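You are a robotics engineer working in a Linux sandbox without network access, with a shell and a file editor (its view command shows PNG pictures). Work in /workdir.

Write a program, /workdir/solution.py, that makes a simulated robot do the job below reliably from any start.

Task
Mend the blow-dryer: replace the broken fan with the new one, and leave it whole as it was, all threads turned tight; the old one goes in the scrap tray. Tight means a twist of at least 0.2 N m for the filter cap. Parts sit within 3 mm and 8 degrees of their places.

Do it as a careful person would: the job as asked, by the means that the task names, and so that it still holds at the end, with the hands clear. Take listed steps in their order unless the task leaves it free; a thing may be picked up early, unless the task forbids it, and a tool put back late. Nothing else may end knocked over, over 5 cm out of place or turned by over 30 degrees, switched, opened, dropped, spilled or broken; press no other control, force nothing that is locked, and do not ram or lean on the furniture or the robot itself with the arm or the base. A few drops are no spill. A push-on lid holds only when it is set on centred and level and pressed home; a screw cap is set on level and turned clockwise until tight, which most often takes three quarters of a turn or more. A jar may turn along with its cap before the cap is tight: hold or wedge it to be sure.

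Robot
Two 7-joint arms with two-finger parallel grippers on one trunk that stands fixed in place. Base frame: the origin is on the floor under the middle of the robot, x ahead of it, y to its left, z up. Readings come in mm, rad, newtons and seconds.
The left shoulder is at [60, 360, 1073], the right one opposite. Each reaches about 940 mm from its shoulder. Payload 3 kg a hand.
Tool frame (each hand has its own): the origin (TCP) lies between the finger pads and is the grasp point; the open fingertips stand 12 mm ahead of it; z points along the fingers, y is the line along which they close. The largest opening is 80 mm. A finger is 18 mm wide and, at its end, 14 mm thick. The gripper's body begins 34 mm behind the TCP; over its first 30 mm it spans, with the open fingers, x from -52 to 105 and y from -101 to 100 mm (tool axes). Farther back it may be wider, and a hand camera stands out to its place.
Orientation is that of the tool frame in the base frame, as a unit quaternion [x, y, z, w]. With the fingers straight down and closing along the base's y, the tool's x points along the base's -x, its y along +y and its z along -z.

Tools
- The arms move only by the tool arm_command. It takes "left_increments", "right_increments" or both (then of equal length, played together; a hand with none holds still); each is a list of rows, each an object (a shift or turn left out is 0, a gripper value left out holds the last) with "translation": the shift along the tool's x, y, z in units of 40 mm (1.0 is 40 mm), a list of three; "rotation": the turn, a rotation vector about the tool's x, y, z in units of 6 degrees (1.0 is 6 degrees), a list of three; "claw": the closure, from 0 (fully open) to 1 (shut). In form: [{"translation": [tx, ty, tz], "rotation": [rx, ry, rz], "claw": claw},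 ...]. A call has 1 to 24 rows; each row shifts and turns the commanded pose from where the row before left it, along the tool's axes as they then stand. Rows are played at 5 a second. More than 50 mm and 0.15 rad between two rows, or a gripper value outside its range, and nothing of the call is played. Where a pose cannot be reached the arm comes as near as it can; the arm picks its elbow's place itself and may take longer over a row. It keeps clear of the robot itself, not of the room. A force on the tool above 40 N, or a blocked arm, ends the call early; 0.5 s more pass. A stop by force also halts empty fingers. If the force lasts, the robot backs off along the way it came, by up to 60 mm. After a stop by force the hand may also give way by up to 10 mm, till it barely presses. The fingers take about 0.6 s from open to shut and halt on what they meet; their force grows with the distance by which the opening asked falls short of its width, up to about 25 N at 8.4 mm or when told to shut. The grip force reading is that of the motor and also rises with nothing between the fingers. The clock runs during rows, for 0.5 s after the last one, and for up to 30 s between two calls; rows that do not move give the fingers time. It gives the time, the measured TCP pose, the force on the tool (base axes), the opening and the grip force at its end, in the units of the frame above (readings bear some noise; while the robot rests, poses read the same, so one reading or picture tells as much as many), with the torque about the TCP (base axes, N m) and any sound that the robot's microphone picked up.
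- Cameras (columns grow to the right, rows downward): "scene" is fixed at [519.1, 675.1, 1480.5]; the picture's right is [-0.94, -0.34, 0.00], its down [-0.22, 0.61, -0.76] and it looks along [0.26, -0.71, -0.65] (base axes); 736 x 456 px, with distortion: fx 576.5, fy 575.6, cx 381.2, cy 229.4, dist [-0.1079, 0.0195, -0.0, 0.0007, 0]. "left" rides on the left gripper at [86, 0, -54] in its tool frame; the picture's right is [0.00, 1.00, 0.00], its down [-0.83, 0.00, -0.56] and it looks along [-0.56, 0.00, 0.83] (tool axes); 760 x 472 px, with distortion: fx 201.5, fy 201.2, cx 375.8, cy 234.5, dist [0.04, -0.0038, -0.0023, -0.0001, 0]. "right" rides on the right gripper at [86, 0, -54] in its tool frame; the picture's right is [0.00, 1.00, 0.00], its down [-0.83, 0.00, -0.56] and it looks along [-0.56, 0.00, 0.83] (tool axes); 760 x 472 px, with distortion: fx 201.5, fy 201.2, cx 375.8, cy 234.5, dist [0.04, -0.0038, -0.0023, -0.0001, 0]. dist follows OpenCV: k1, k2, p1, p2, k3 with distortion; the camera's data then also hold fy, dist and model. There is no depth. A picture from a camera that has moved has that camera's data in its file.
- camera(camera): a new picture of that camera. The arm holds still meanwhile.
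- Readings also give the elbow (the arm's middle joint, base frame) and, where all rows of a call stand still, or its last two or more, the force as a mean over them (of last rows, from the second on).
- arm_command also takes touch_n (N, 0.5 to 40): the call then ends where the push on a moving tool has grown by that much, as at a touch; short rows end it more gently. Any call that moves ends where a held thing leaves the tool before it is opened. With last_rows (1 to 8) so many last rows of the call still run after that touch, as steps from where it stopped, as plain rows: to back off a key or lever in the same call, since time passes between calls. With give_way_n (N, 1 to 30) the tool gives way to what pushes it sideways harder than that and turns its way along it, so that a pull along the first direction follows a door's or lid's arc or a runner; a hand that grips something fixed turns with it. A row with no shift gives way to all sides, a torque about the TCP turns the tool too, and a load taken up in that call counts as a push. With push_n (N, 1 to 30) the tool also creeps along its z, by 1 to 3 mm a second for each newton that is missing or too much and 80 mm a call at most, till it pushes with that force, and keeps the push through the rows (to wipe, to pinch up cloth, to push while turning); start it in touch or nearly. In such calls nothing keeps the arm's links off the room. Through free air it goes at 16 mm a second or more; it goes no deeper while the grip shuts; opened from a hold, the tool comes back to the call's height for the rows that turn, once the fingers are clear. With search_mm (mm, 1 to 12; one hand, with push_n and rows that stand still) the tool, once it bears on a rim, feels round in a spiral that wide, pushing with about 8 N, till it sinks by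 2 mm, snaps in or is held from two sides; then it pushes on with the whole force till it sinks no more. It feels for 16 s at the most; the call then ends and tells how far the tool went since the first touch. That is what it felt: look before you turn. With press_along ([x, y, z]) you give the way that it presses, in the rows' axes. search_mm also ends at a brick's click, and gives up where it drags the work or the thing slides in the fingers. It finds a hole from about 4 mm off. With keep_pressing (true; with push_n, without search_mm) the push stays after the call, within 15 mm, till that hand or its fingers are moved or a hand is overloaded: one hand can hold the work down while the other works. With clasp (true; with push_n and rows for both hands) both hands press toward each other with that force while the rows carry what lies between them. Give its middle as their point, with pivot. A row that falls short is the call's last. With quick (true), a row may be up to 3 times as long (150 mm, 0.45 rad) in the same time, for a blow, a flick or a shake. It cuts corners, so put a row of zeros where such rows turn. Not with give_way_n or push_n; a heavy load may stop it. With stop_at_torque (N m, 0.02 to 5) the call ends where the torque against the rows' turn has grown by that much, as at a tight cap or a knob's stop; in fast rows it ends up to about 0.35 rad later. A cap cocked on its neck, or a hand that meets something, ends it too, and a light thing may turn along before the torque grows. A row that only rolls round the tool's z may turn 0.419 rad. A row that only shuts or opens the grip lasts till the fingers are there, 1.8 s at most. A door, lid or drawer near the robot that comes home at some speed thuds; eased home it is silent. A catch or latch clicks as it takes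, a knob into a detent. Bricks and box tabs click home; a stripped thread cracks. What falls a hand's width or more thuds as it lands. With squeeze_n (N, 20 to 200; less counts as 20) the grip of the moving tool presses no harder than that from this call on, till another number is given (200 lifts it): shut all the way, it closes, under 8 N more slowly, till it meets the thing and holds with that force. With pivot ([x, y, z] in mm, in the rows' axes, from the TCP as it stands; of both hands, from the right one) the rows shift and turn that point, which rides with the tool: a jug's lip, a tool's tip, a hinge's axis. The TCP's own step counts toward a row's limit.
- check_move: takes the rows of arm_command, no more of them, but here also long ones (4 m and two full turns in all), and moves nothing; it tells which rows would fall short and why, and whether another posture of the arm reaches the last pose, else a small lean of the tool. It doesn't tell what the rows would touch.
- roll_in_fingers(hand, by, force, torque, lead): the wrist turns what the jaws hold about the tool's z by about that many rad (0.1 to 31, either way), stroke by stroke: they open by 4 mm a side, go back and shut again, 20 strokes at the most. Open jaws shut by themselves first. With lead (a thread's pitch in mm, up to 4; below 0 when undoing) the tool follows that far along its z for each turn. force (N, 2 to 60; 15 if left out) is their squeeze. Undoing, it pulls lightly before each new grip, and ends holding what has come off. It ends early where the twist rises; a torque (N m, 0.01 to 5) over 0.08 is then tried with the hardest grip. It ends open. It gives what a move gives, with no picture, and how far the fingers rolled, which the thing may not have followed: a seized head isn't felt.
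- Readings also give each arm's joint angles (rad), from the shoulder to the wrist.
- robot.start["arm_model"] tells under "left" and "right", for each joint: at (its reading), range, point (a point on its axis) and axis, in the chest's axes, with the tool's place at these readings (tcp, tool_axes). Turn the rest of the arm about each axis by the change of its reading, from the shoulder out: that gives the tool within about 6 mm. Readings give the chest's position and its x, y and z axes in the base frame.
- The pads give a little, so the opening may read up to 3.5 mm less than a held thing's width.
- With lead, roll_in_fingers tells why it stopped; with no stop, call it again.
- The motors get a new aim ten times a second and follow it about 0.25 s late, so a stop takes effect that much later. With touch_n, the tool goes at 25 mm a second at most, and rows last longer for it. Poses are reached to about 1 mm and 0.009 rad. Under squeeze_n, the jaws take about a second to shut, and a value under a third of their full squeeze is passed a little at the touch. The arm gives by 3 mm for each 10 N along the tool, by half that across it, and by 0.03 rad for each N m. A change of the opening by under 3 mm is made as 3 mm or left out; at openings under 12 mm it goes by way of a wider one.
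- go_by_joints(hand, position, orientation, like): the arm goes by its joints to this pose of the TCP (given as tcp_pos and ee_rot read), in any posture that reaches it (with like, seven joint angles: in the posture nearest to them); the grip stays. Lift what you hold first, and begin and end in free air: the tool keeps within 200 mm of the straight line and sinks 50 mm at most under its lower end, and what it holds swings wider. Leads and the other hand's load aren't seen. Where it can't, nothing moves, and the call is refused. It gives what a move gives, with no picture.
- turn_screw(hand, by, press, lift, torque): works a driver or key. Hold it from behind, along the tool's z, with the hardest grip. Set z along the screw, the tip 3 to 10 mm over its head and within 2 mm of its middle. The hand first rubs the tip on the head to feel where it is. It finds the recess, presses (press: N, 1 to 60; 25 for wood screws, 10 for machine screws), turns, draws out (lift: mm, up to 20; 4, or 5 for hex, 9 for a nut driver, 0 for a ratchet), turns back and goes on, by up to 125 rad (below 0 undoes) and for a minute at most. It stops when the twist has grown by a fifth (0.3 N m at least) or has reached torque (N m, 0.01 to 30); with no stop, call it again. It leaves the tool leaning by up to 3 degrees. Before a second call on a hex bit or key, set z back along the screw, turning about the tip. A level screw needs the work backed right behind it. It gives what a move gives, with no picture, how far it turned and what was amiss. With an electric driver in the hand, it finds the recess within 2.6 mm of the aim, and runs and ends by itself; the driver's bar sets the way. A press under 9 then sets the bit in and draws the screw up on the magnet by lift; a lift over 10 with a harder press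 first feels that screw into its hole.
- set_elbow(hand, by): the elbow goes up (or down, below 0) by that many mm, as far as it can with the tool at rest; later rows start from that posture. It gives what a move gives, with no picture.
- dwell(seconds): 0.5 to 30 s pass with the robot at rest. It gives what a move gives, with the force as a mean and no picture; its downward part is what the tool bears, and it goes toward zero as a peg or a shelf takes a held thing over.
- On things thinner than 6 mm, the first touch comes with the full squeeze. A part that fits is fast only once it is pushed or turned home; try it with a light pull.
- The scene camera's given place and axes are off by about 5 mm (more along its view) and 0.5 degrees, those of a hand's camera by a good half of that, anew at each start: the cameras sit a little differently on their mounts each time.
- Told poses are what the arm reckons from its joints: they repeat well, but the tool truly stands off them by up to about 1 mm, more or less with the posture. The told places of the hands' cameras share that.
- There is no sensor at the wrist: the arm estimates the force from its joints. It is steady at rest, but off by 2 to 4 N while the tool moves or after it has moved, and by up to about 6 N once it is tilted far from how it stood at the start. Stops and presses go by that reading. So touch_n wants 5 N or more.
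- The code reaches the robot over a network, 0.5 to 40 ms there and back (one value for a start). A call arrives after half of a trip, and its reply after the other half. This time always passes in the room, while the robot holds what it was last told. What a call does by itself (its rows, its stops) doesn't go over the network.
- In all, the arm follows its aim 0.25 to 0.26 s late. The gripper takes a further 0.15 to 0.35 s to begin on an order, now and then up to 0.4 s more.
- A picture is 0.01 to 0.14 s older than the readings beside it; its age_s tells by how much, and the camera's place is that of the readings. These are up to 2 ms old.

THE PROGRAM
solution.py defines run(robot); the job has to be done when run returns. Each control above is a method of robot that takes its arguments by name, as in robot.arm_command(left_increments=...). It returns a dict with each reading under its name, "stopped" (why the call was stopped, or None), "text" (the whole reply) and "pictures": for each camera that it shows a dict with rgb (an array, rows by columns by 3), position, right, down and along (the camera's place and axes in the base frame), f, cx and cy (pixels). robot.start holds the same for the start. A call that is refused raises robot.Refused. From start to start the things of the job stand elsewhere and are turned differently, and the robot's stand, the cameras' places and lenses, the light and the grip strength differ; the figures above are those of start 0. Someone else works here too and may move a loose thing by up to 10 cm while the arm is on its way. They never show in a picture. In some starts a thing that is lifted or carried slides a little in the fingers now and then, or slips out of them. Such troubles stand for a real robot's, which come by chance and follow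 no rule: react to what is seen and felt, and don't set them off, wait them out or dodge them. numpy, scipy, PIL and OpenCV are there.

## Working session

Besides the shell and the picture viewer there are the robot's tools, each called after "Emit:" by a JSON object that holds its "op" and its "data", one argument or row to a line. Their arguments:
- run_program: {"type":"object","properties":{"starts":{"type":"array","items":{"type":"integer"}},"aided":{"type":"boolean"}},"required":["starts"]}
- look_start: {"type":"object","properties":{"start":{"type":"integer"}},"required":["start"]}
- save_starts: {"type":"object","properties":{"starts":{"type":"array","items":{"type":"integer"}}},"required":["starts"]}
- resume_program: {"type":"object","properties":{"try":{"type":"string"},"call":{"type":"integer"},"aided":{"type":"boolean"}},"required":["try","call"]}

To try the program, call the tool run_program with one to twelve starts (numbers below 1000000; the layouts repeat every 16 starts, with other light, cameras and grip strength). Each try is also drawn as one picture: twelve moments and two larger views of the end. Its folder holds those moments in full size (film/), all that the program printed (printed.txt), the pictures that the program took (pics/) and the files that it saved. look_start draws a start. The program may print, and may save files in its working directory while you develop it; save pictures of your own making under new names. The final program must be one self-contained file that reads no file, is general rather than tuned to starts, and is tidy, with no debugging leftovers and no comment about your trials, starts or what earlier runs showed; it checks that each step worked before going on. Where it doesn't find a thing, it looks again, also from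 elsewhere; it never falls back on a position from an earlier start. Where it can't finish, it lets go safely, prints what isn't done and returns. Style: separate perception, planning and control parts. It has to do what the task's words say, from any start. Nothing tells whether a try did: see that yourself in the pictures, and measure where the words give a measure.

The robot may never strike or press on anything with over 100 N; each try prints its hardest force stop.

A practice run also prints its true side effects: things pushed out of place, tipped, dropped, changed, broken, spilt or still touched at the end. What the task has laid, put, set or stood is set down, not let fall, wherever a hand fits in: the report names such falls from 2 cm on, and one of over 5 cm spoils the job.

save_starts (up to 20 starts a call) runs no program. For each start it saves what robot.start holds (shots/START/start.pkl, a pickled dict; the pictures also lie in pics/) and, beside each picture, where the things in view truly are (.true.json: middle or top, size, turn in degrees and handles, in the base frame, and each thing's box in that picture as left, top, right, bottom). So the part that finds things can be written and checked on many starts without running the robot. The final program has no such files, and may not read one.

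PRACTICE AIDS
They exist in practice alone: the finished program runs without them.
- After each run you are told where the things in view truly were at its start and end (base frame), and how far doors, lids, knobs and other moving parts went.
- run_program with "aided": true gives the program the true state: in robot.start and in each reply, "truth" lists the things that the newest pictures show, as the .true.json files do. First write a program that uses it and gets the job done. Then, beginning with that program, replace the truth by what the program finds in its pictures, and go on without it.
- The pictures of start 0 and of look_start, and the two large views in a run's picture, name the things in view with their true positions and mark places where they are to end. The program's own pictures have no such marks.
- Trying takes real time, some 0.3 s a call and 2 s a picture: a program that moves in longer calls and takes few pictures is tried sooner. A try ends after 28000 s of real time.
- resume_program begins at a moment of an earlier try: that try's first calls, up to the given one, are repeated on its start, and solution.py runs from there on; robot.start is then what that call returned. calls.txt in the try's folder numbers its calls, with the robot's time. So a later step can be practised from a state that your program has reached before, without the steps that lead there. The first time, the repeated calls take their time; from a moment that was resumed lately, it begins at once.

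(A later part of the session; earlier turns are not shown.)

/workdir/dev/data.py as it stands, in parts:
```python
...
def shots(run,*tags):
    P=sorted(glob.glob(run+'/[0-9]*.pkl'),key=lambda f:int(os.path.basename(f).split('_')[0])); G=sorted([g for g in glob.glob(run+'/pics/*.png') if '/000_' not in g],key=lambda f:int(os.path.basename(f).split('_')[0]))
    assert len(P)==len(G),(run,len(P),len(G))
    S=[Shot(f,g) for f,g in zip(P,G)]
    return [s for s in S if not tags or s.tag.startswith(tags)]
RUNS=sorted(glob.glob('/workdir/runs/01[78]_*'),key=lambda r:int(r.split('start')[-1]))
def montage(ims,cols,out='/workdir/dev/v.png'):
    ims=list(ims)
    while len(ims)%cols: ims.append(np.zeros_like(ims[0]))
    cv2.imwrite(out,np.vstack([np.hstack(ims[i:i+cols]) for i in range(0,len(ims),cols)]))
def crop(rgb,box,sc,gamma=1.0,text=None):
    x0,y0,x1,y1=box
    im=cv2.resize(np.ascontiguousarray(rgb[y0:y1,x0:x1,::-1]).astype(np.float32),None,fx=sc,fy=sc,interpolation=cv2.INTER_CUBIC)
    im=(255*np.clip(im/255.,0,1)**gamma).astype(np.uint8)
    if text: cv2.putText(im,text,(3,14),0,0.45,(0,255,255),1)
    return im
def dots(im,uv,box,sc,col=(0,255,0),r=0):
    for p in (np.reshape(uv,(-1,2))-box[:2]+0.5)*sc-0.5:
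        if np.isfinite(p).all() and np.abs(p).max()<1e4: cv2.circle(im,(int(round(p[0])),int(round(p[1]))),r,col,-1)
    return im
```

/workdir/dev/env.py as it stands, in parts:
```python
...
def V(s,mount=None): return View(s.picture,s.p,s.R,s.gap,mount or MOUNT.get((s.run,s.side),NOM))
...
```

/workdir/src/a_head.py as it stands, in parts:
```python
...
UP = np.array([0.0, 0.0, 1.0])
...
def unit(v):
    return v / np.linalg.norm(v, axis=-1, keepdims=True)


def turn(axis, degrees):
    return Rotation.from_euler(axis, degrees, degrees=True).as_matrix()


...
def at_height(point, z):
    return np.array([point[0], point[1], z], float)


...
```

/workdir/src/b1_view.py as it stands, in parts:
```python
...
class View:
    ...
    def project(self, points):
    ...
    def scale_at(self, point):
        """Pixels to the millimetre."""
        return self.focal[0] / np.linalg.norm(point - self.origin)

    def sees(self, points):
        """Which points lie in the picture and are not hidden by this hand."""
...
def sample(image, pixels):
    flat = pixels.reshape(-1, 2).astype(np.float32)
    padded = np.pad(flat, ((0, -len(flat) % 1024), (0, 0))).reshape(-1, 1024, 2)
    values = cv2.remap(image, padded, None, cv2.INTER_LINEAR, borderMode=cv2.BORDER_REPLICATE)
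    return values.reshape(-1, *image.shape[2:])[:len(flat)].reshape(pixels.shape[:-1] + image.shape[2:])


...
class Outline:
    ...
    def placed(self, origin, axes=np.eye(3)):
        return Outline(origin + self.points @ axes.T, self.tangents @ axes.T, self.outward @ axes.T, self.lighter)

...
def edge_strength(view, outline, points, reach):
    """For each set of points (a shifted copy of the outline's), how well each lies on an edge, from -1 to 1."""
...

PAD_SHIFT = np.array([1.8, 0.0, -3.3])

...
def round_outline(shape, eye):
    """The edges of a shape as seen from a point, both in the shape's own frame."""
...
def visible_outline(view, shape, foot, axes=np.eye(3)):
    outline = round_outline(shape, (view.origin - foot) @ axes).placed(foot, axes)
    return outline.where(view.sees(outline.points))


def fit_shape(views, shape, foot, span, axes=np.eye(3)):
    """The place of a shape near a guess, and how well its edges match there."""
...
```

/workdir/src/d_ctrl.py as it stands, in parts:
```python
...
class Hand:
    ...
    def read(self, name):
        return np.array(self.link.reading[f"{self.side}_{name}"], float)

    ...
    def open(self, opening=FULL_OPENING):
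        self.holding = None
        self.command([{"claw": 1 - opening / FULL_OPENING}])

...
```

```bash
cd /workdir && cat dev/job0.py; cat dev/env.py dev/data.py dev/fit0.py
```

```text
import pickle, traceback
def true_clutter(c):
    ob=[np.array([c+(117+0.68*z,y,z) for z in range(0,260,6) for y in range(-400,400,6)])]
    for o in ((62,-231),(60,-295),(-20,-295)): ob.append(c+(*o,0)+box_points((-18,-18,0),(18,18,78)))
    ob.append(c+(-25,-228,0)+box_points((-18,-18,0),(18,18,44)))
    ob.append(c+(0,290,0)+box_points((-100,-70,0),(100,70,46)))
    return np.vstack(ob)
class Spy:
    def __init__(s,robot):
        s.r=robot; s.start=robot.start; s.Refused=robot.Refused; s.known={}; s.n=0; s.last=robot.start; s.tag='start'; s.note(robot.start); s.calls=0
    def note(s,rep):
        for t in rep.get('truth') or []:
            if 'centre' in t or 'top' in t: s.known[t['name']]=t
    def __getattr__(s,name):
        def f(**kw):
            rep=getattr(s.r,name)(**kw); s.note(rep); s.calls+=1
            if name=='camera':
                k=kw['camera']; s.n+=1
                pic={a:b for a,b in rep['pictures'][k].items() if a!='rgb'}
                pickle.dump(dict(pic=pic,side=k,call=s.calls,tag=s.tag,p=s.last.get(k+'_tcp_pos'),q=s.last.get(k+'_ee_rot'),gap=s.last.get(k+'_finger_gap'),truth=rep.get('truth')),open(f'{s.calls:03d}_{s.tag}.pkl','wb'))
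            elif name=='check_move':
                if 'every row' not in rep['text']: print(s.calls,'   check:',rep['text'][:200])
            else:
                s.last=rep
                x=[l for l in rep['text'].split('\n') if not l.startswith(('left','right','chest','time')) and 'changed by as much' not in l]
                if x: print(s.calls,'   |',x)
            return rep
        return f
    def foot(s,part):
        t=s.known[part.name]; return at_height(t['centre'],t['foot_top_z'][0])
    def rel(s,hand):
        t=s.known[hand.holding.name]
        return f"inhand {(np.array(t['centre'])-hand.point).round(1)} tilt {t['tilt']} gap {hand.gap}"

class Job:
    def __init__(s,robot):
        s.spy=robot; s.link=Link(robot); s.hands={k:Hand(s.link,k) for k in SHOULDER}
    def look(s,hand,tag):
        s.spy.tag=tag; v=hand.look()
        if hand.holding: print(s.spy.calls,tag,s.spy.rel(hand))
        return v
    def say(s,*a): print(s.spy.calls,*a)
    def rest(s,hand):
        goal=Pose(np.array([480,380 if hand.side=='left' else -380,1050.]))
        hand.move(*hand.path_over(goal,s.high))
    def first(s,hand,poses,height):
        for pose in poses[:12]:
            if hand.can_follow(*hand.path_over(pose,height),pose): return pose
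        raise Trouble('no pose')
    def survey(s):
        s.high=1000
        for hand in s.hands.values():
            sign=1 if hand.side=='left' else -1
            hand.move(Pose(np.array([600,200*sign,1070.])))
        for hand in s.hands.values(): s.look(hand,'wide')
        c=s.spy.foot(CAP)*[1,1,0]+740*UP
        s.high=c[2]+220
        for side,spots in (('right',((-110,-60),(-20,-170))),('left',((-110,60),(-110,190),(-10,200)))):
            hand=s.hands[side]
            if side=='right': s.rest(s.hands['left'])
            for o in spots:
                hand.move(within_reach(side,Pose(c+(*o,250)))); s.look(hand,'survey')
            if side=='right': s.rest(hand)
        t=s.spy.known['scrap tray']
        s.scene=Scene(c,65.,at_height(t.get('top') or t['centre'],740),t['yaw'],true_clutter(c),c+lattice(np.arange(-145,80,10),np.arange(-140,171,10),[0]))
        s.scene.lying[NEW_FAN]=s.spy.foot(NEW_FAN)
        s.hand=s.hands[working_side(s.scene)]
        if s.hand.side=='right': s.rest(s.hands['left'])
    def inspect(s,part,tag,above=45):
        hand=s.hand; top=s.scene.seat(part)+part.height*UP
        for yaw in ((-70,0) if hand.side=='left' else (70,0)):
            pose=within_reach(hand.side,Pose(top+above*UP,yaw),2); hand.move(*hand.path_over(pose,top[2]+above),pose); s.look(hand,tag)
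    def take_off(s,part):
        hand=s.hand; hand.open()
        s.inspect(part,'seated_'+part.name.split()[1],35)
        if part==CAP: s.scene.axis=at_height(s.spy.foot(CAP),740)
        grip=Pose(s.scene.seat(part)+grip_height(part)*UP)
        hand.settle(grip.shifted(35*UP))
        if hand.lower(grip): raise Trouble('touched')
        if not hand.grip(part): raise Trouble(f'no grip {hand.gap}')
        s.look(hand,'gripped_'+part.name.split()[1])
        if part==CAP:
            for _ in range(3):
                rep=hand.roll(-16,0.8)
                if 'come off' in (rep['stopped'] or ''): break
            else: raise Trouble('cap not off')
            s.say('cap off',hand.pose,hand.gap)
        hand.move(hand.pose.lifted_to(s.high-5),step=10)
        s.look(hand,'lifted_'+part.name.split()[1])
        s.scene.fitted.remove(part)
        pose=s.first(hand,parking_places(s.scene,hand.side,part),s.high)
        hand.move(*hand.path_over(pose,s.high-5),pose.shifted(25*UP))
        s.look(hand,'carried_'+part.name.split()[1])
        touched=hand.lower(pose.shifted(-12*UP),step=4); s.say('park',touched,(hand.point-pose.point).round(1))
        hand.open(approach_opening(part)); hand.move(pose.shifted(55*UP)); s.look(hand,'parked_'+part.name.split()[1])
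        s.scene.lying[part]=at_height(pose.point,740)
    def remove_fan(s):
        sc=s.scene; L,R=s.hands['left'],s.hands['right']
        s.inspect(OLD_FAN,'seated_old',30)
        if s.hand is R: s.rest(R)
        hold=s.first(L,holds_on_handle(sc,'left'),s.high)
        L.move(*L.path_over(hold,s.high)); L.open(0); L.move(hold.shifted(15*UP))
        touched=L.lower(hold.shifted(-10*UP),step=3,force=6); s.say('hold',touched,(L.point-hold.point).round(1),L.read('wrist_force'))
        L.shift(-5*UP,step=2); s.say('   ',L.read('wrist_force'))
        pull=s.first(R,pulls(sc,'right',sc.seat(OLD_FAN),hold),s.high); s.say(pull)
        R.open(approach_opening(OLD_FAN)); R.move(*R.path_over(pull,s.high),pull.shifted(28*UP)); s.look(R,'pull')
        if R.lower(pull): raise Trouble('touched')
        if not R.grip(OLD_FAN): raise Trouble(f'no grip {R.gap}')
        s.look(R,'gripped_old')
        R.shift(32*UP,step=3); s.say('pulled',(R.point-pull.point).round(1),R.read('wrist_force'),L.read('wrist_force')); s.look(R,'lifted_old')
        sc.fitted.remove(OLD_FAN)
        R.move(within_reach('right',R.pose.shifted(15*UP+25*unit(at_height(-R.axes[:,2],0))),2))
        L.move(hold.shifted(30*UP-20*hold.axes[:,2])); s.rest(L); L.open()
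        place=s.first(R,tray_places(sc,'right',pull.lean),s.high-15); s.say(place)
        R.move(*R.path_over(place,s.high-15)); s.look(R,'tray_high')
        t=s.spy.known['scrap tray']; tray=at_height(t.get('top') or t['centre'],740)
        if np.linalg.norm(tray-sc.tray)>4:
            s.say('TRAY MOVED',tray-sc.tray); sc.tray,sc.tray_yaw=tray,t['yaw']; place=s.first(R,tray_places(sc,'right',pull.lean),s.high-15); R.move(*R.path_over(place,s.high-15))
        R.move(place.shifted(85*UP)); s.look(R,'tray_low')
        touched=R.lower(place.shifted(-8*UP)); s.say('tray',touched,(R.point-place.point).round(1))
        R.open(23); R.move(place.shifted(90*UP)); s.look(R,'tray_done')
        if s.hand is L: s.rest(R)
        else: R.open()
    def fetch(s,part):
        sc=s.scene; hand=s.hand; name=part.name.split()[1]
        for _ in range(4):
            pose=s.first(hand,grasps(sc,hand.side,part,sc.lying[part]),s.high)
            hand.move(*hand.path_over(pose,s.high-10)); s.look(hand,'fetch_high_'+name)
            if np.linalg.norm(s.spy.foot(part)-sc.lying[part])<8:
                hand.move(pose.shifted(45*UP)); s.look(hand,'fetch_low_'+name)
            moved=s.spy.foot(part)-sc.lying[part]; sc.lying[part]=s.spy.foot(part)
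            if np.linalg.norm(moved)<8: break
            s.say('MOVED',part.name,moved)
        pose=pose.shifted(moved*[1,1,0]); s.say('fetch',part.name,pose)
        hand.open(approach_opening(part)); hand.settle(pose.shifted(25*UP))
        if hand.lower(pose): raise Trouble(f'touched {hand.point-pose.point}')
        if not hand.grip(part): s.look(hand,'missed'); raise Trouble(f'no grip {hand.gap} {s.spy.foot(part)-sc.lying[part]}')
        s.look(hand,'picked_'+name); del sc.lying[part]
        hand.move(pose.shifted(40*UP),step=15); s.look(hand,'raised_'+name)
        return pose
    def put_on(s,part):
        sc=s.scene; hand=s.hand; name=part.name.split()[1]
        pick=s.fetch(part)
        goal=Pose(sc.seat(part)+grip_height(part,pick.lean)*UP,pick.yaw,pick.lean)
        entry={NEW_FAN:15,BASKET:31,CAP:45}[part]
        hand.move(*hand.path_over(goal,goal.point[2]+entry+15)); s.look(hand,'over_'+name)
        off=(sc.axis+[0.4,0.3,0]-s.spy.foot(part))*[1,1,0]
        goal=Pose(at_height(hand.point+off,goal.point[2]),goal.yaw,goal.lean)
        seated={NEW_FAN:4,BASKET:4,CAP:9}[part]
        for o in [(0,0)]+[1.5*heading(a)[:2] for a in range(0,360,60)]:
            g=goal.shifted(np.r_[o,0])
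            hand.settle(g.shifted((entry+3)*UP))
            touched=hand.lower(g.shifted(-8*UP),step=3); dz=hand.point[2]-goal.point[2]
            s.say('insert',name,np.round(o,1),touched,round(dz,1))
            if dz<seated: break
            hand.move(hand.pose.lifted_to(goal.point[2]+entry+3),step=6)
        else: raise Trouble('not in')
        s.look(hand,'inserted_'+name)
        if part==NEW_FAN:
            for _ in range(9):
                hand.shift(-2*UP); s.say('   press',hand.lift_force,(hand.point[2]-goal.point[2]).round(1))
                if 'snap' in s.link.reading['text'] or hand.lift_force>27: break
            hand.shift(hand.lift_force/2.2*UP); s.say('   ',hand.lift_force)
        if part==CAP:
            hand.holding=None
            for _ in range(3):
                rep=hand.roll(16,0.5)
                if 'twist' in (rep['stopped'] or ''): break
            s.say('tight',hand.pose)
        hand.open(approach_opening(part)); hand.move(hand.pose.shifted(45*UP),step=15); s.look(hand,'fitted_'+name); s.say(s.spy.known[part.name])
        sc.fitted.append(part)
    def run(s):
        s.survey(); s.take_off(CAP); s.take_off(BASKET); s.remove_fan()
        s.hand.open(); s.inspect(NEW_FAN,'shaft',12)
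        for part in (NEW_FAN,BASKET,CAP): s.put_on(part)
        s.rest(s.hand); print('DONE')
def run(robot):
    job=Job(Spy(robot))
    try: job.run()
    except Trouble as e:
        print('TROUBLE',e)
        for h in job.hands.values():
            print(h.side,h.pose,h.gap)
            if h.holding:
                part=h.holding; h.holding=None; job.link.call('dwell',seconds=2); job.look(h,'lost'); h.move(h.pose.lifted_to(1000)); job.look(h,'lost'); job.spy.camera(camera='scene'); print(job.spy.known[part.name])
import sys,glob,time,pickle; sys.path.insert(0,'/workdir/dev')
from data import *
for _f in sorted(glob.glob('/workdir/src/[abc]*.py')): exec(compile(open(_f).read(),_f,'exec'))
np.set_printoptions(suppress=True,linewidth=200,precision=2)
NOM=(np.array([86.3,0,-54.]),Rot.from_matrix([[0,1,0],[-.8271,0,-.562],[-.562,0,.8271]]).as_matrix())
def V(s,mount=None): return View(s.picture,s.p,s.R,s.gap,mount or MOUNT.get((s.run,s.side),NOM))
try: MOUNT=pickle.load(open('/workdir/dev/mounts.pkl','rb'))
except Exception: MOUNT={}
import glob,pickle,os,cv2,numpy as np
from scipy.spatial.transform import Rotation as Rot
class Shot:
    def __init__(s,f,png):
        d=pickle.load(open(f,'rb')); s.__dict__.update(d); s.png=png; s.run=os.path.dirname(f); s.name=os.path.basename(s.run)+'/'+os.path.basename(f)[:-4]
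        s.T={t['name']:t for t in (d['truth'] or []) if 'centre' in t}
        s.tray=next((t for t in (d['truth'] or []) if t['name']=='scrap tray' and 'top' in t),None)
        if s.q is not None: s.R=Rot.from_quat(s.q).as_matrix(); s.p=np.array(s.p)
    @property
    def rgb(s): return cv2.imread(s.png)[:,:,::-1]
    @property
    def picture(s): return dict(s.pic,rgb=s.rgb)
    def foot(s,name):
        t=s.T[name]; return np.array([*t['centre'][:2],t['foot_top_z'][0]])
def shots(run,*tags):
    P=sorted(glob.glob(run+'/[0-9]*.pkl'),key=lambda f:int(os.path.basename(f).split('_')[0])); G=sorted([g for g in glob.glob(run+'/pics/*.png') if '/000_' not in g],key=lambda f:int(os.path.basename(f).split('_')[0]))
    assert len(P)==len(G),(run,len(P),len(G))
    S=[Shot(f,g) for f,g in zip(P,G)]
    return [s for s in S if not tags or s.tag.startswith(tags)]
RUNS=sorted(glob.glob('/workdir/runs/01[78]_*'),key=lambda r:int(r.split('start')[-1]))
def montage(ims,cols,out='/workdir/dev/v.png'):
    ims=list(ims)
    while len(ims)%cols: ims.append(np.zeros_like(ims[0]))
    cv2.imwrite(out,np.vstack([np.hstack(ims[i:i+cols]) for i in range(0,len(ims),cols)]))
def crop(rgb,box,sc,gamma=1.0,text=None):
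    x0,y0,x1,y1=box
    im=cv2.resize(np.ascontiguousarray(rgb[y0:y1,x0:x1,::-1]).astype(np.float32),None,fx=sc,fy=sc,interpolation=cv2.INTER_CUBIC)
    im=(255*np.clip(im/255.,0,1)**gamma).astype(np.uint8)
    if text: cv2.putText(im,text,(3,14),0,0.45,(0,255,255),1)
    return im
def dots(im,uv,box,sc,col=(0,255,0),r=0):
    for p in (np.reshape(uv,(-1,2))-box[:2]+0.5)*sc-0.5:
        if np.isfinite(p).all() and np.abs(p).max()<1e4: cv2.circle(im,(int(round(p[0])),int(round(p[1]))),r,col,-1)
    return im
exec(open('/workdir/dev/env.py').read())
for tag,name,z in (('seated_cap','filter cap',858),('seated_basket','lint basket',864),('seated_old','broken fan',871),('shaft','motor',870)):
    rows=[]
    for run in RUNS:
        S=shots(run,tag)
        if len(S)<2: continue
        vs=[V(s) for s in S]; g=at_height(S[1].p,z)
        both,q=fit_shape(vs,SHAPES[name],g,(5,5,5))
        one=[fit_shape([v],SHAPES[name],both,(2,2,3))[0]-both for v in vs]
        c=shots(run,'seated_cap')[0].foot('filter cap')
        rows.append(np.r_[both-at_height(c,z),q,one[0]@vs[0].tool,one[1]@vs[1].tool])
    rows=np.array(rows); print(tag); 
    if len(sys.argv)>1: print(rows)
    print(rows.mean(0),'\n',rows.std(0))
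```

```bash
cd /workdir && cat > dev/ov1.py <<'EOF'
exec(open('/workdir/dev/env.py').read())
tag,name,z=sys.argv[1],sys.argv[2],float(sys.argv[3])
ims=[]
for run in RUNS[:int(sys.argv[4]) if len(sys.argv)>4 else 3]:
    S=shots(run,tag)
    vs=[V(s) for s in S]; g=at_height(S[1].p,z)
    both,q=fit_shape(vs,SHAPES[name],g,(5,5,5))
    for s,v in zip(S,vs):
        c=v.project(both+20*UP).astype(int); h=int(sys.argv[5]) if len(sys.argv)>5 else 70
        box=(c[0]-h,max(0,c[1]-h),c[0]+h,max(0,c[1]-h)+2*h)
        sc=420/(2*h)
        im=crop(s.rgb,box,sc,0.7,s.name[3:])
        o=visible_outline(v,SHAPES[name],both)
        ims.append(im.copy()); ims.append(dots(im,v.project(o.points),np.array(box),sc))
montage([cv2.resize(i,(400,400)) for i in ims],4)
EOF
python3 dev/ov1.py seated_cap "filter cap" 858 3 80
```

```text
(no output)
```

View /workdir/dev/v.png

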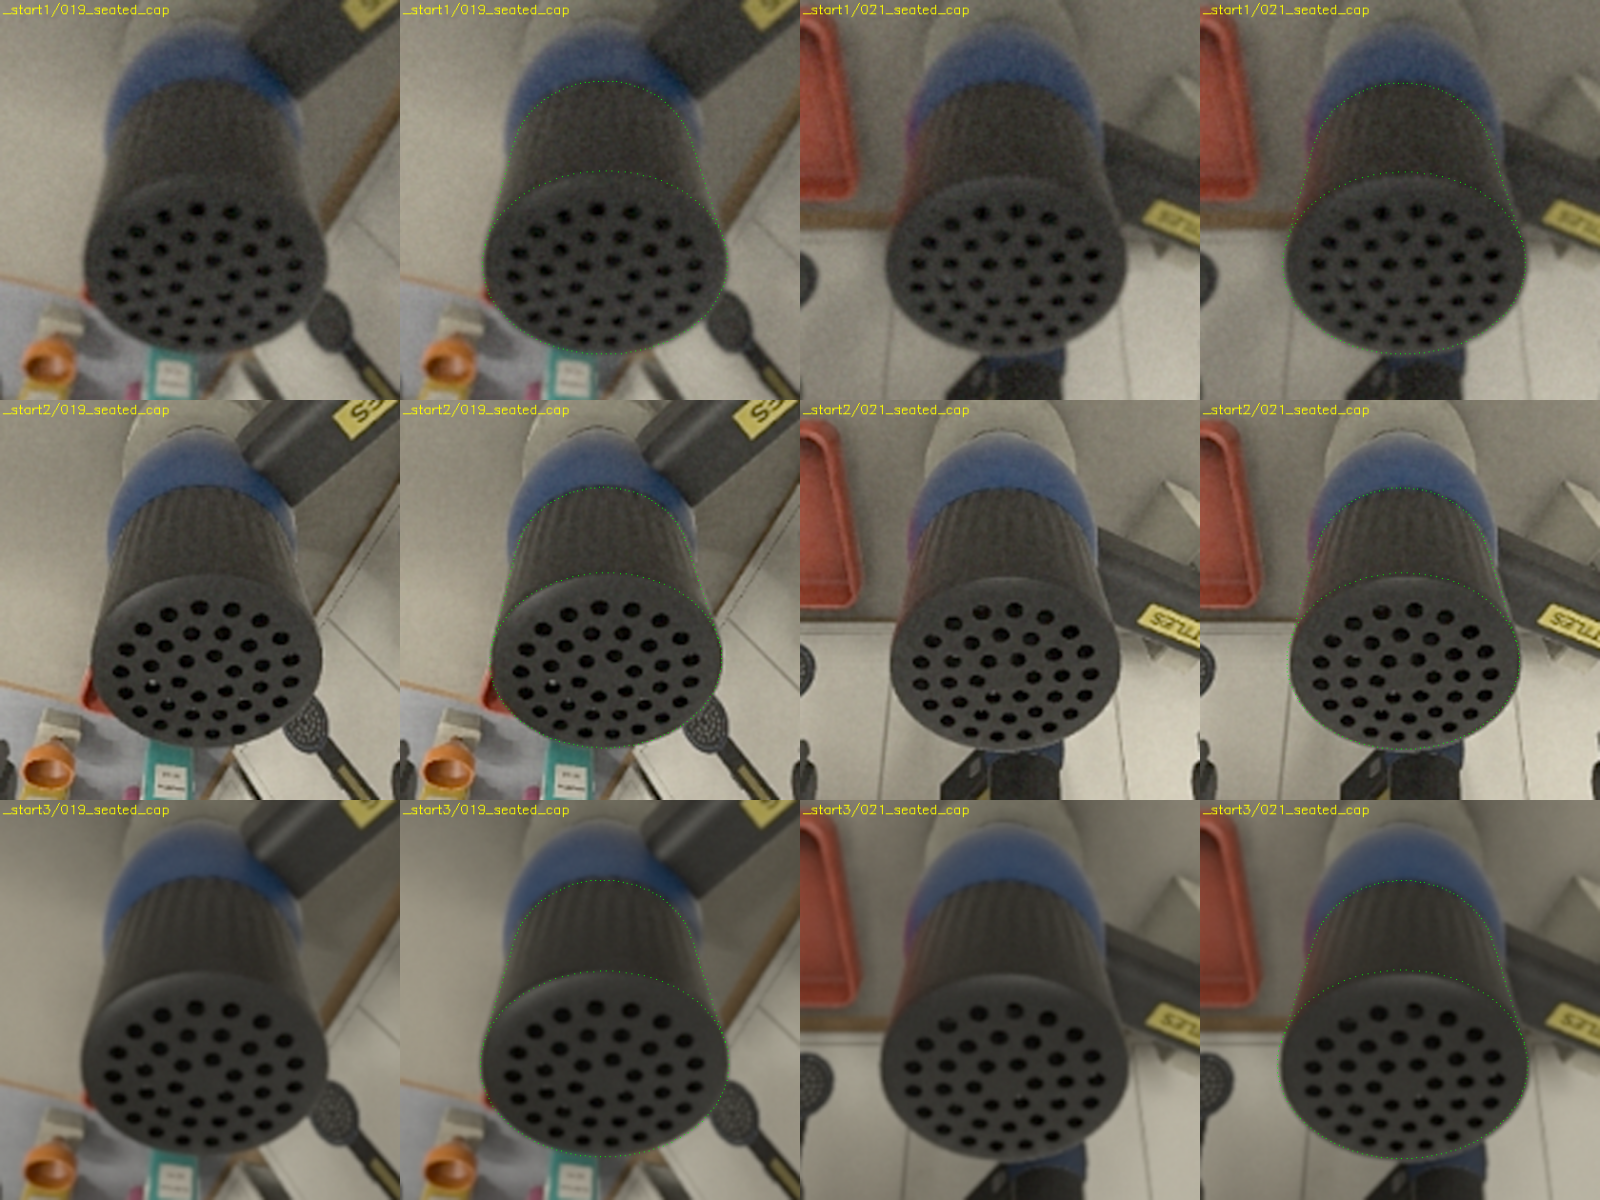

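```bash
cd /workdir && cat > dev/tune1.py <<'EOF'
exec(open('/workdir/dev/env.py').read())
import matplotlib
name=sys.argv[1]; tags=sys.argv[2].split(',')
R0,R1,Z0,Z1=[float(x) for x in sys.argv[3].split(',')]
rs=np.arange(R0,R1,0.25); zs=np.arange(Z0,Z1,0.25 if Z1-Z0<20 else 0.5)
data=[]
for run in RUNS:
    for s in shots(run,*tags):
        if name not in s.T: continue
        data.append((V(s),s.foot(name)))
print(len(data))
out=[]
for kind in ('far','near'):
    M=np.zeros((len(zs),len(rs),2))
    for v,foot in data:
        for j,r in enumerate(rs):
            o=round_outline([(kind,r,0,1)],v.origin-foot).placed(foot)
            pts=o.points[None]+zs[:,None,None]*UP
            ok=v.sees(pts)
            mid=o.placed(zs.mean()*UP)
            e=edge_strength(v,mid,pts,0.8)
            M[:,j,0]+=(e*ok).sum(1); M[:,j,1]+=ok.sum(1)
    M=M[...,0]/np.maximum(M[...,1],1)
    for sign in (1,-1):
        P=sign*M; pk=(P==ndimage.maximum_filter(P,5))&(P>0.06)
        print(kind,sign,[(float(rs[j]),float(zs[i]),round(float(P[i,j]),2)) for i,j in sorted(zip(*np.nonzero(pk)),key=lambda t:-P[t])[:6]])
    im=np.zeros(M.shape+(3,),np.uint8); im[...,2]=np.clip(M*500,0,255); im[...,0]=np.clip(-M*500,0,255); im[...,1]=np.clip(np.abs(M)*200,0,255)
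    out.append(cv2.resize(im[::-1],None,fx=5,fy=5,interpolation=cv2.INTER_NEAREST))
montage(out,2)
EOF
sed -i '/import matplotlib/d' dev/tune1.py
for t in seated_cap parked_cap,fetch_low_cap lifted_cap,carried_cap,raised_cap; do echo $t; python3 dev/tune1.py "filter cap" $t 26,33,-5,56; done
```

```text
seated_cap
26
far 1 [(29.25, 49.5, 0.46), (26.0, 49.0, 0.14), (32.75, 36.5, 0.12), (31.0, 38.0, 0.12), (29.25, 15.0, 0.08), (30.75, 0.0, 0.07)]
far -1 []
near 1 [(31.75, 3.5, 0.19), (29.5, 54.5, 0.18), (28.75, -5.0, 0.16), (29.5, 47.0, 0.16), (29.0, 30.0, 0.1), (29.75, 14.0, 0.08)]
near -1 [(26.5, 45.5, 0.1)]
parked_cap,fetch_low_cap
23
far 1 [(29.25, 49.5, 0.39), (30.0, 38.5, 0.11), (30.0, 16.0, 0.09), (29.75, 29.5, 0.09), (30.25, 1.5, 0.08), (30.25, -5.0, 0.07)]
far -1 []
near 1 [(29.25, -2.5, 0.43), (29.75, 55.0, 0.18), (29.75, 46.5, 0.18), (29.75, 36.5, 0.12), (26.0, 55.5, 0.1), (30.5, 17.0, 0.09)]
near -1 [(26.25, 44.5, 0.14)]
lifted_cap,carried_cap,raised_cap
34
far 1 [(28.75, 51.0, 0.21), (32.5, 49.0, 0.19), (30.0, 10.5, 0.11), (30.25, 6.5, 0.1), (30.25, -1.0, 0.09), (28.5, 47.5, 0.07)]
far -1 []
near 1 [(29.25, -0.5, 0.45), (30.0, 14.0, 0.14), (31.75, 36.0, 0.13), (31.5, 34.5, 0.13), (29.75, 28.0, 0.13), (27.25, 55.5, 0.07)]
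near -1 []
```

```bash
cd /workdir && cat > dev/cal4.py <<'EOF'
exec(open('/workdir/dev/env.py').read())
from scipy.optimize import least_squares
name='filter cap'
shape=[("far",29.25,49.5,1),("sides",29.3,(6,44),1),("near",29.25,-1.0,1)]
obs=[]
for run in RUNS:
    for s in shots(run,'seated_cap','parked_cap','fetch_low_cap','fetch_high_cap','lifted_cap','carried_cap','raised_cap','picked_cap','fitted_cap'):
        if name not in s.T or s.T[name]['tilt']>1: continue
        v=V(s); foot=s.foot(name)
        f,q=fit_shape([v],shape,foot,(2,2,2))
        for k,e in enumerate(shape):
            if k==2 and s.tag in('seated_cap','fitted_cap'): continue
            o=visible_outline(v,[e],f)
            if len(o.points)<6: continue
            here=v.project(o.points); n=unit((v.project(o.points+0.1*o.tangents)-here)[:,::-1]*(1,-1))
            n*=np.sign(((v.project(o.points+0.1*o.outward)-here)*n).sum(1))[:,None]
            t=np.arange(-2.5,2.51,0.1)
            g=(sample(v.tones,here[:,None]+(t[:,None]+0.7)*n[:,None])-sample(v.tones,here[:,None]+(t[:,None]-0.7)*n[:,None]))[...,0]
            i=g.argmax(1); ok=(g.max(1)>0.1*v.brightness)&(i>0)&(i<len(t)-1)
            if ok.sum()<5: continue
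            rel=o.points-f
            obs.append((s,v,foot,k,o.outward[ok],rel[ok,2],(here+t[i][:,None]*n)[ok],n[ok]))
print(len(obs))
def res(p,split=False):
    bx,bz,pitch,wx,wy,r0,r1,r2,zt,zb=p
    out=[]
    for s,v,foot,k,outw,z,uv,n in obs:
        m=MOUNT[(s.run,s.side)]
        v.mount=(m[0]+(bx,0,bz),m[1])
        if pitch:
            Rp=turn('y',pitch); pad=np.array([0,0,5.])
            v.mount=(pad+Rp@(v.mount[0]-pad),m[1]@Rp.T)
        P=foot+(wx,wy,0)+[r0,r1,r2][k]*outw+([zt+0*z,z,zb+0*z][k])[:,None]*UP
        out.append(((v.project(P)-uv)*n).sum(1))
    return out if split else np.concatenate(out)
p0=np.array([0,0,0,0,0,29.3,29.3,29.3,49.5,0])
for free in ([3,4,5,6,7,8,9],[0,1,3,4,5,6,7,8,9],list(range(10))):
    def f(x):
        p=p0.copy(); p[free]=x; return res(p)
    r=least_squares(f,p0[free]+1e-3,loss='soft_l1',f_scale=0.7)
    p=p0.copy(); p[free]=r.x; print(p,r.cost,np.median(np.abs(r.fun)))
EOF
python3 dev/cal4.py
```

```text
304
[ 0.    0.    0.   -0.22  0.17 28.96 29.35 29.53 50.4  -0.05] 4842.18524682055 0.6831311216147193
[ -1.49 -28.08   0.    -0.08   0.14  28.74  28.83  28.93  79.37  29.36] 4324.1643258362665 0.6095964474910097
[ -1.36 -28.93  -0.09  -0.08   0.14  28.77  28.86  28.94  80.16  29.96] 4319.209191787858 0.6093744176494078
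```

```bash
cd /workdir && cat dev/cal3.py && sed -i 's/PAD_SHIFT = np.array(\[1.8, 0.0, -3.3\])/PAD_SHIFT = np.array([0.5, 0.0, -2.0])/' src/b1_view.py && python3 dev/cal3.py | tail -5 && python3 dev/cal4.py
```

```text
exec(open('/workdir/dev/env.py').read())
M={}
for run in sorted(glob.glob('/workdir/runs/0*_start*')):
    if not glob.glob(run+'/*_wide.pkl'): continue
    for side in ('left','right'):
        S=[s for s in shots(run) if s.side==side and s.gap>79.5 and s.tag in('wide','survey')][:3]
        M[run,side],q=calibrated_mount([V(s,NOM) for s in S])
pickle.dump(M,open('/workdir/dev/mounts.pkl','wb'))
D=np.array([m[0]-NOM[0] for m in M.values()]); print(len(D),D.mean(0),D.std(0),np.abs(D).max(0))
26 [-0.93 -0.12  0.79] [2.37 1.56 3.44] [5.71 3.96 6.42]
305
[ 0.    0.    0.   -0.11  0.14 28.71 28.92 29.01 50.   -0.18] 4544.572705991839 0.6182125053741883
[ -0.32 -27.88   0.    -0.08   0.14  28.67  28.77  28.88  78.06  27.98] 4416.358718560034 0.6130060204645525
[ -0.24 -28.32  -0.05  -0.08   0.14  28.68  28.79  28.88  78.48  28.29] 4414.658330154144 0.6090981851423455
```

```bash
cd /workdir && for t in seated_basket parked_basket,fetch_low_basket lifted_basket,carried_basket,raised_basket; do echo $t; python3 dev/tune1.py "lint basket" $t 17,27,-5,43; done; python3 dev/ov1.py seated_basket "lint basket" 864 3 60
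```

```text
seated_basket
24
far 1 [(20.25, 37.5, 0.12), (25.25, 33.0, 0.12), (26.75, 1.5, 0.06), (20.0, 42.5, 0.06)]
far -1 [(23.75, 6.5, 0.1), (23.75, 0.5, 0.09), (17.0, 42.5, 0.09)]
near 1 [(18.75, 34.0, 0.21), (17.0, 31.0, 0.2), (25.5, 5.5, 0.19), (22.5, 31.5, 0.13)]
near -1 [(23.25, 7.5, 0.44), (22.0, 35.5, 0.32)]
parked_basket,fetch_low_basket
24
far 1 [(20.0, 37.5, 0.11)]
far -1 [(21.75, 38.5, 0.29)]
near 1 [(25.75, 5.0, 0.2), (23.0, -2.0, 0.19), (19.25, 34.5, 0.15), (17.0, 31.0, 0.13), (23.0, 32.5, 0.13), (25.0, 42.5, 0.07)]
near -1 [(21.5, 34.5, 0.31), (17.75, 28.0, 0.23), (23.25, 8.0, 0.19), (20.0, -1.0, 0.15), (22.25, 41.5, 0.14), (18.5, 37.0, 0.08)]
lifted_basket,carried_basket,raised_basket
35
far 1 [(20.0, 38.0, 0.25), (25.25, 35.5, 0.16), (22.5, 6.0, 0.09), (17.5, 9.5, 0.08), (19.0, 8.5, 0.07), (23.25, -4.0, 0.06)]
far -1 [(22.75, 38.0, 0.19), (26.25, 36.5, 0.13), (25.25, 37.0, 0.13), (24.5, 10.5, 0.1), (17.0, 15.5, 0.08), (20.0, 13.5, 0.07)]
near 1 [(18.5, 36.0, 0.27), (17.0, 35.0, 0.26), (23.0, 0.0, 0.22), (26.25, 24.0, 0.08), (22.0, 31.5, 0.07), (22.75, 14.5, 0.07)]
near -1 [(22.75, 37.0, 0.39), (23.25, 30.0, 0.13), (23.0, 28.0, 0.12), (23.75, 32.0, 0.12), (23.25, 26.5, 0.11), (20.0, 3.0, 0.1)]
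```

View /workdir/dev/v.png

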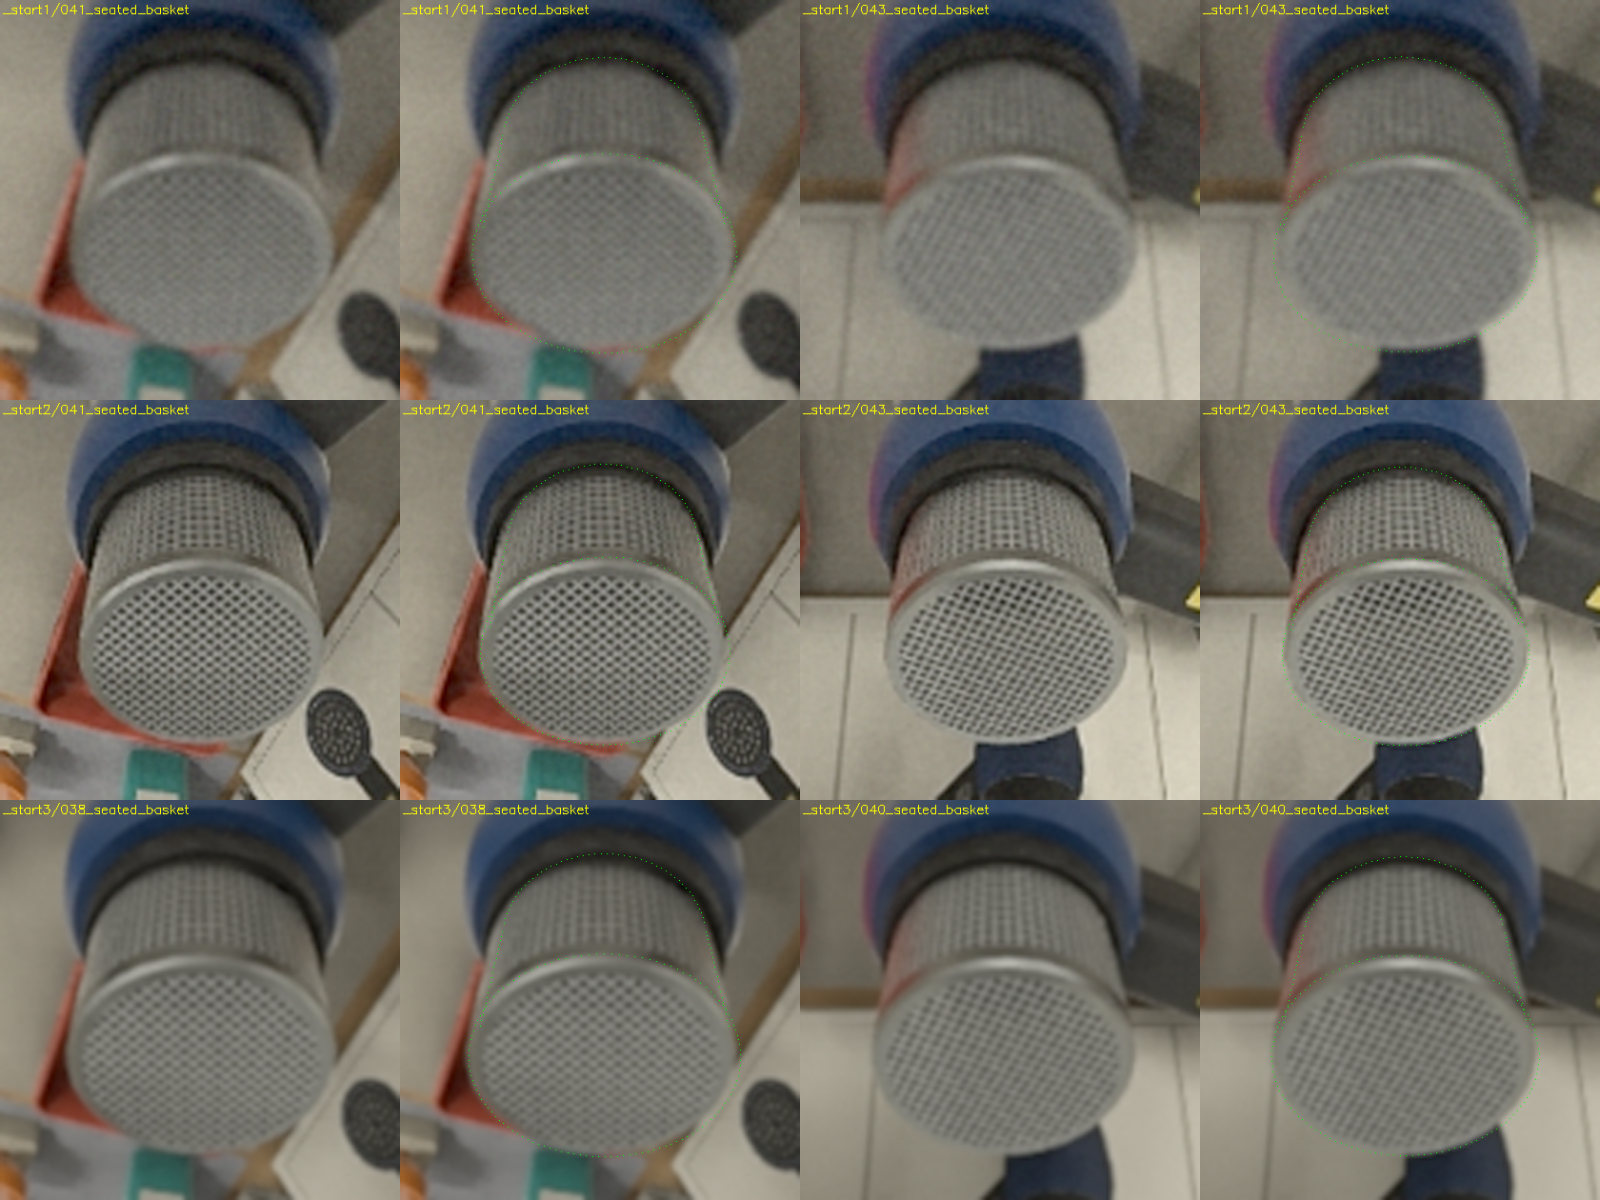

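```bash
cd /workdir && cat > dev/ov2.py <<'EOF'
exec(open('/workdir/dev/env.py').read())
name=sys.argv[1]; tags=sys.argv[2].split(','); runs=[int(x) for x in sys.argv[3].split(',')]; mm=float(sys.argv[4]); zc=float(sys.argv[5]); draw=len(sys.argv)>6
ims=[]
for run in [r for r in RUNS if int(r.split('start')[-1]) in runs]:
    for tag in tags:
        S=shots(run,tag)
        if not S: ims.append(np.zeros((300,300,3),np.uint8)); continue
        s=S[-1]; v=V(s)
        foot=s.foot(name) if name in s.T else at_height(shots(run,'seated_cap')[0].foot('filter cap'),870)
        c=v.project(foot+zc*UP).astype(int); h=int(mm*v.scale_at(foot))
        box=(c[0]-h,max(0,c[1]-h),c[0]+h,max(0,c[1]-h)+2*h); sc=300/(2*h)
        im=crop(s.rgb,box,sc,0.75,s.name[4:])
        if draw:
            o=visible_outline(v,SHAPES[name],foot); dots(im,v.project(o.points),np.array(box),sc)
        ims.append(cv2.resize(im,(300,300)))
montage(ims,len(tags))
EOF
python3 dev/ov2.py "new fan" fetch_high_fan,fetch_low_fan,raised_fan,over_fan,fitted_fan 1,2,5,7 34 10
```

```text
(no output)
```

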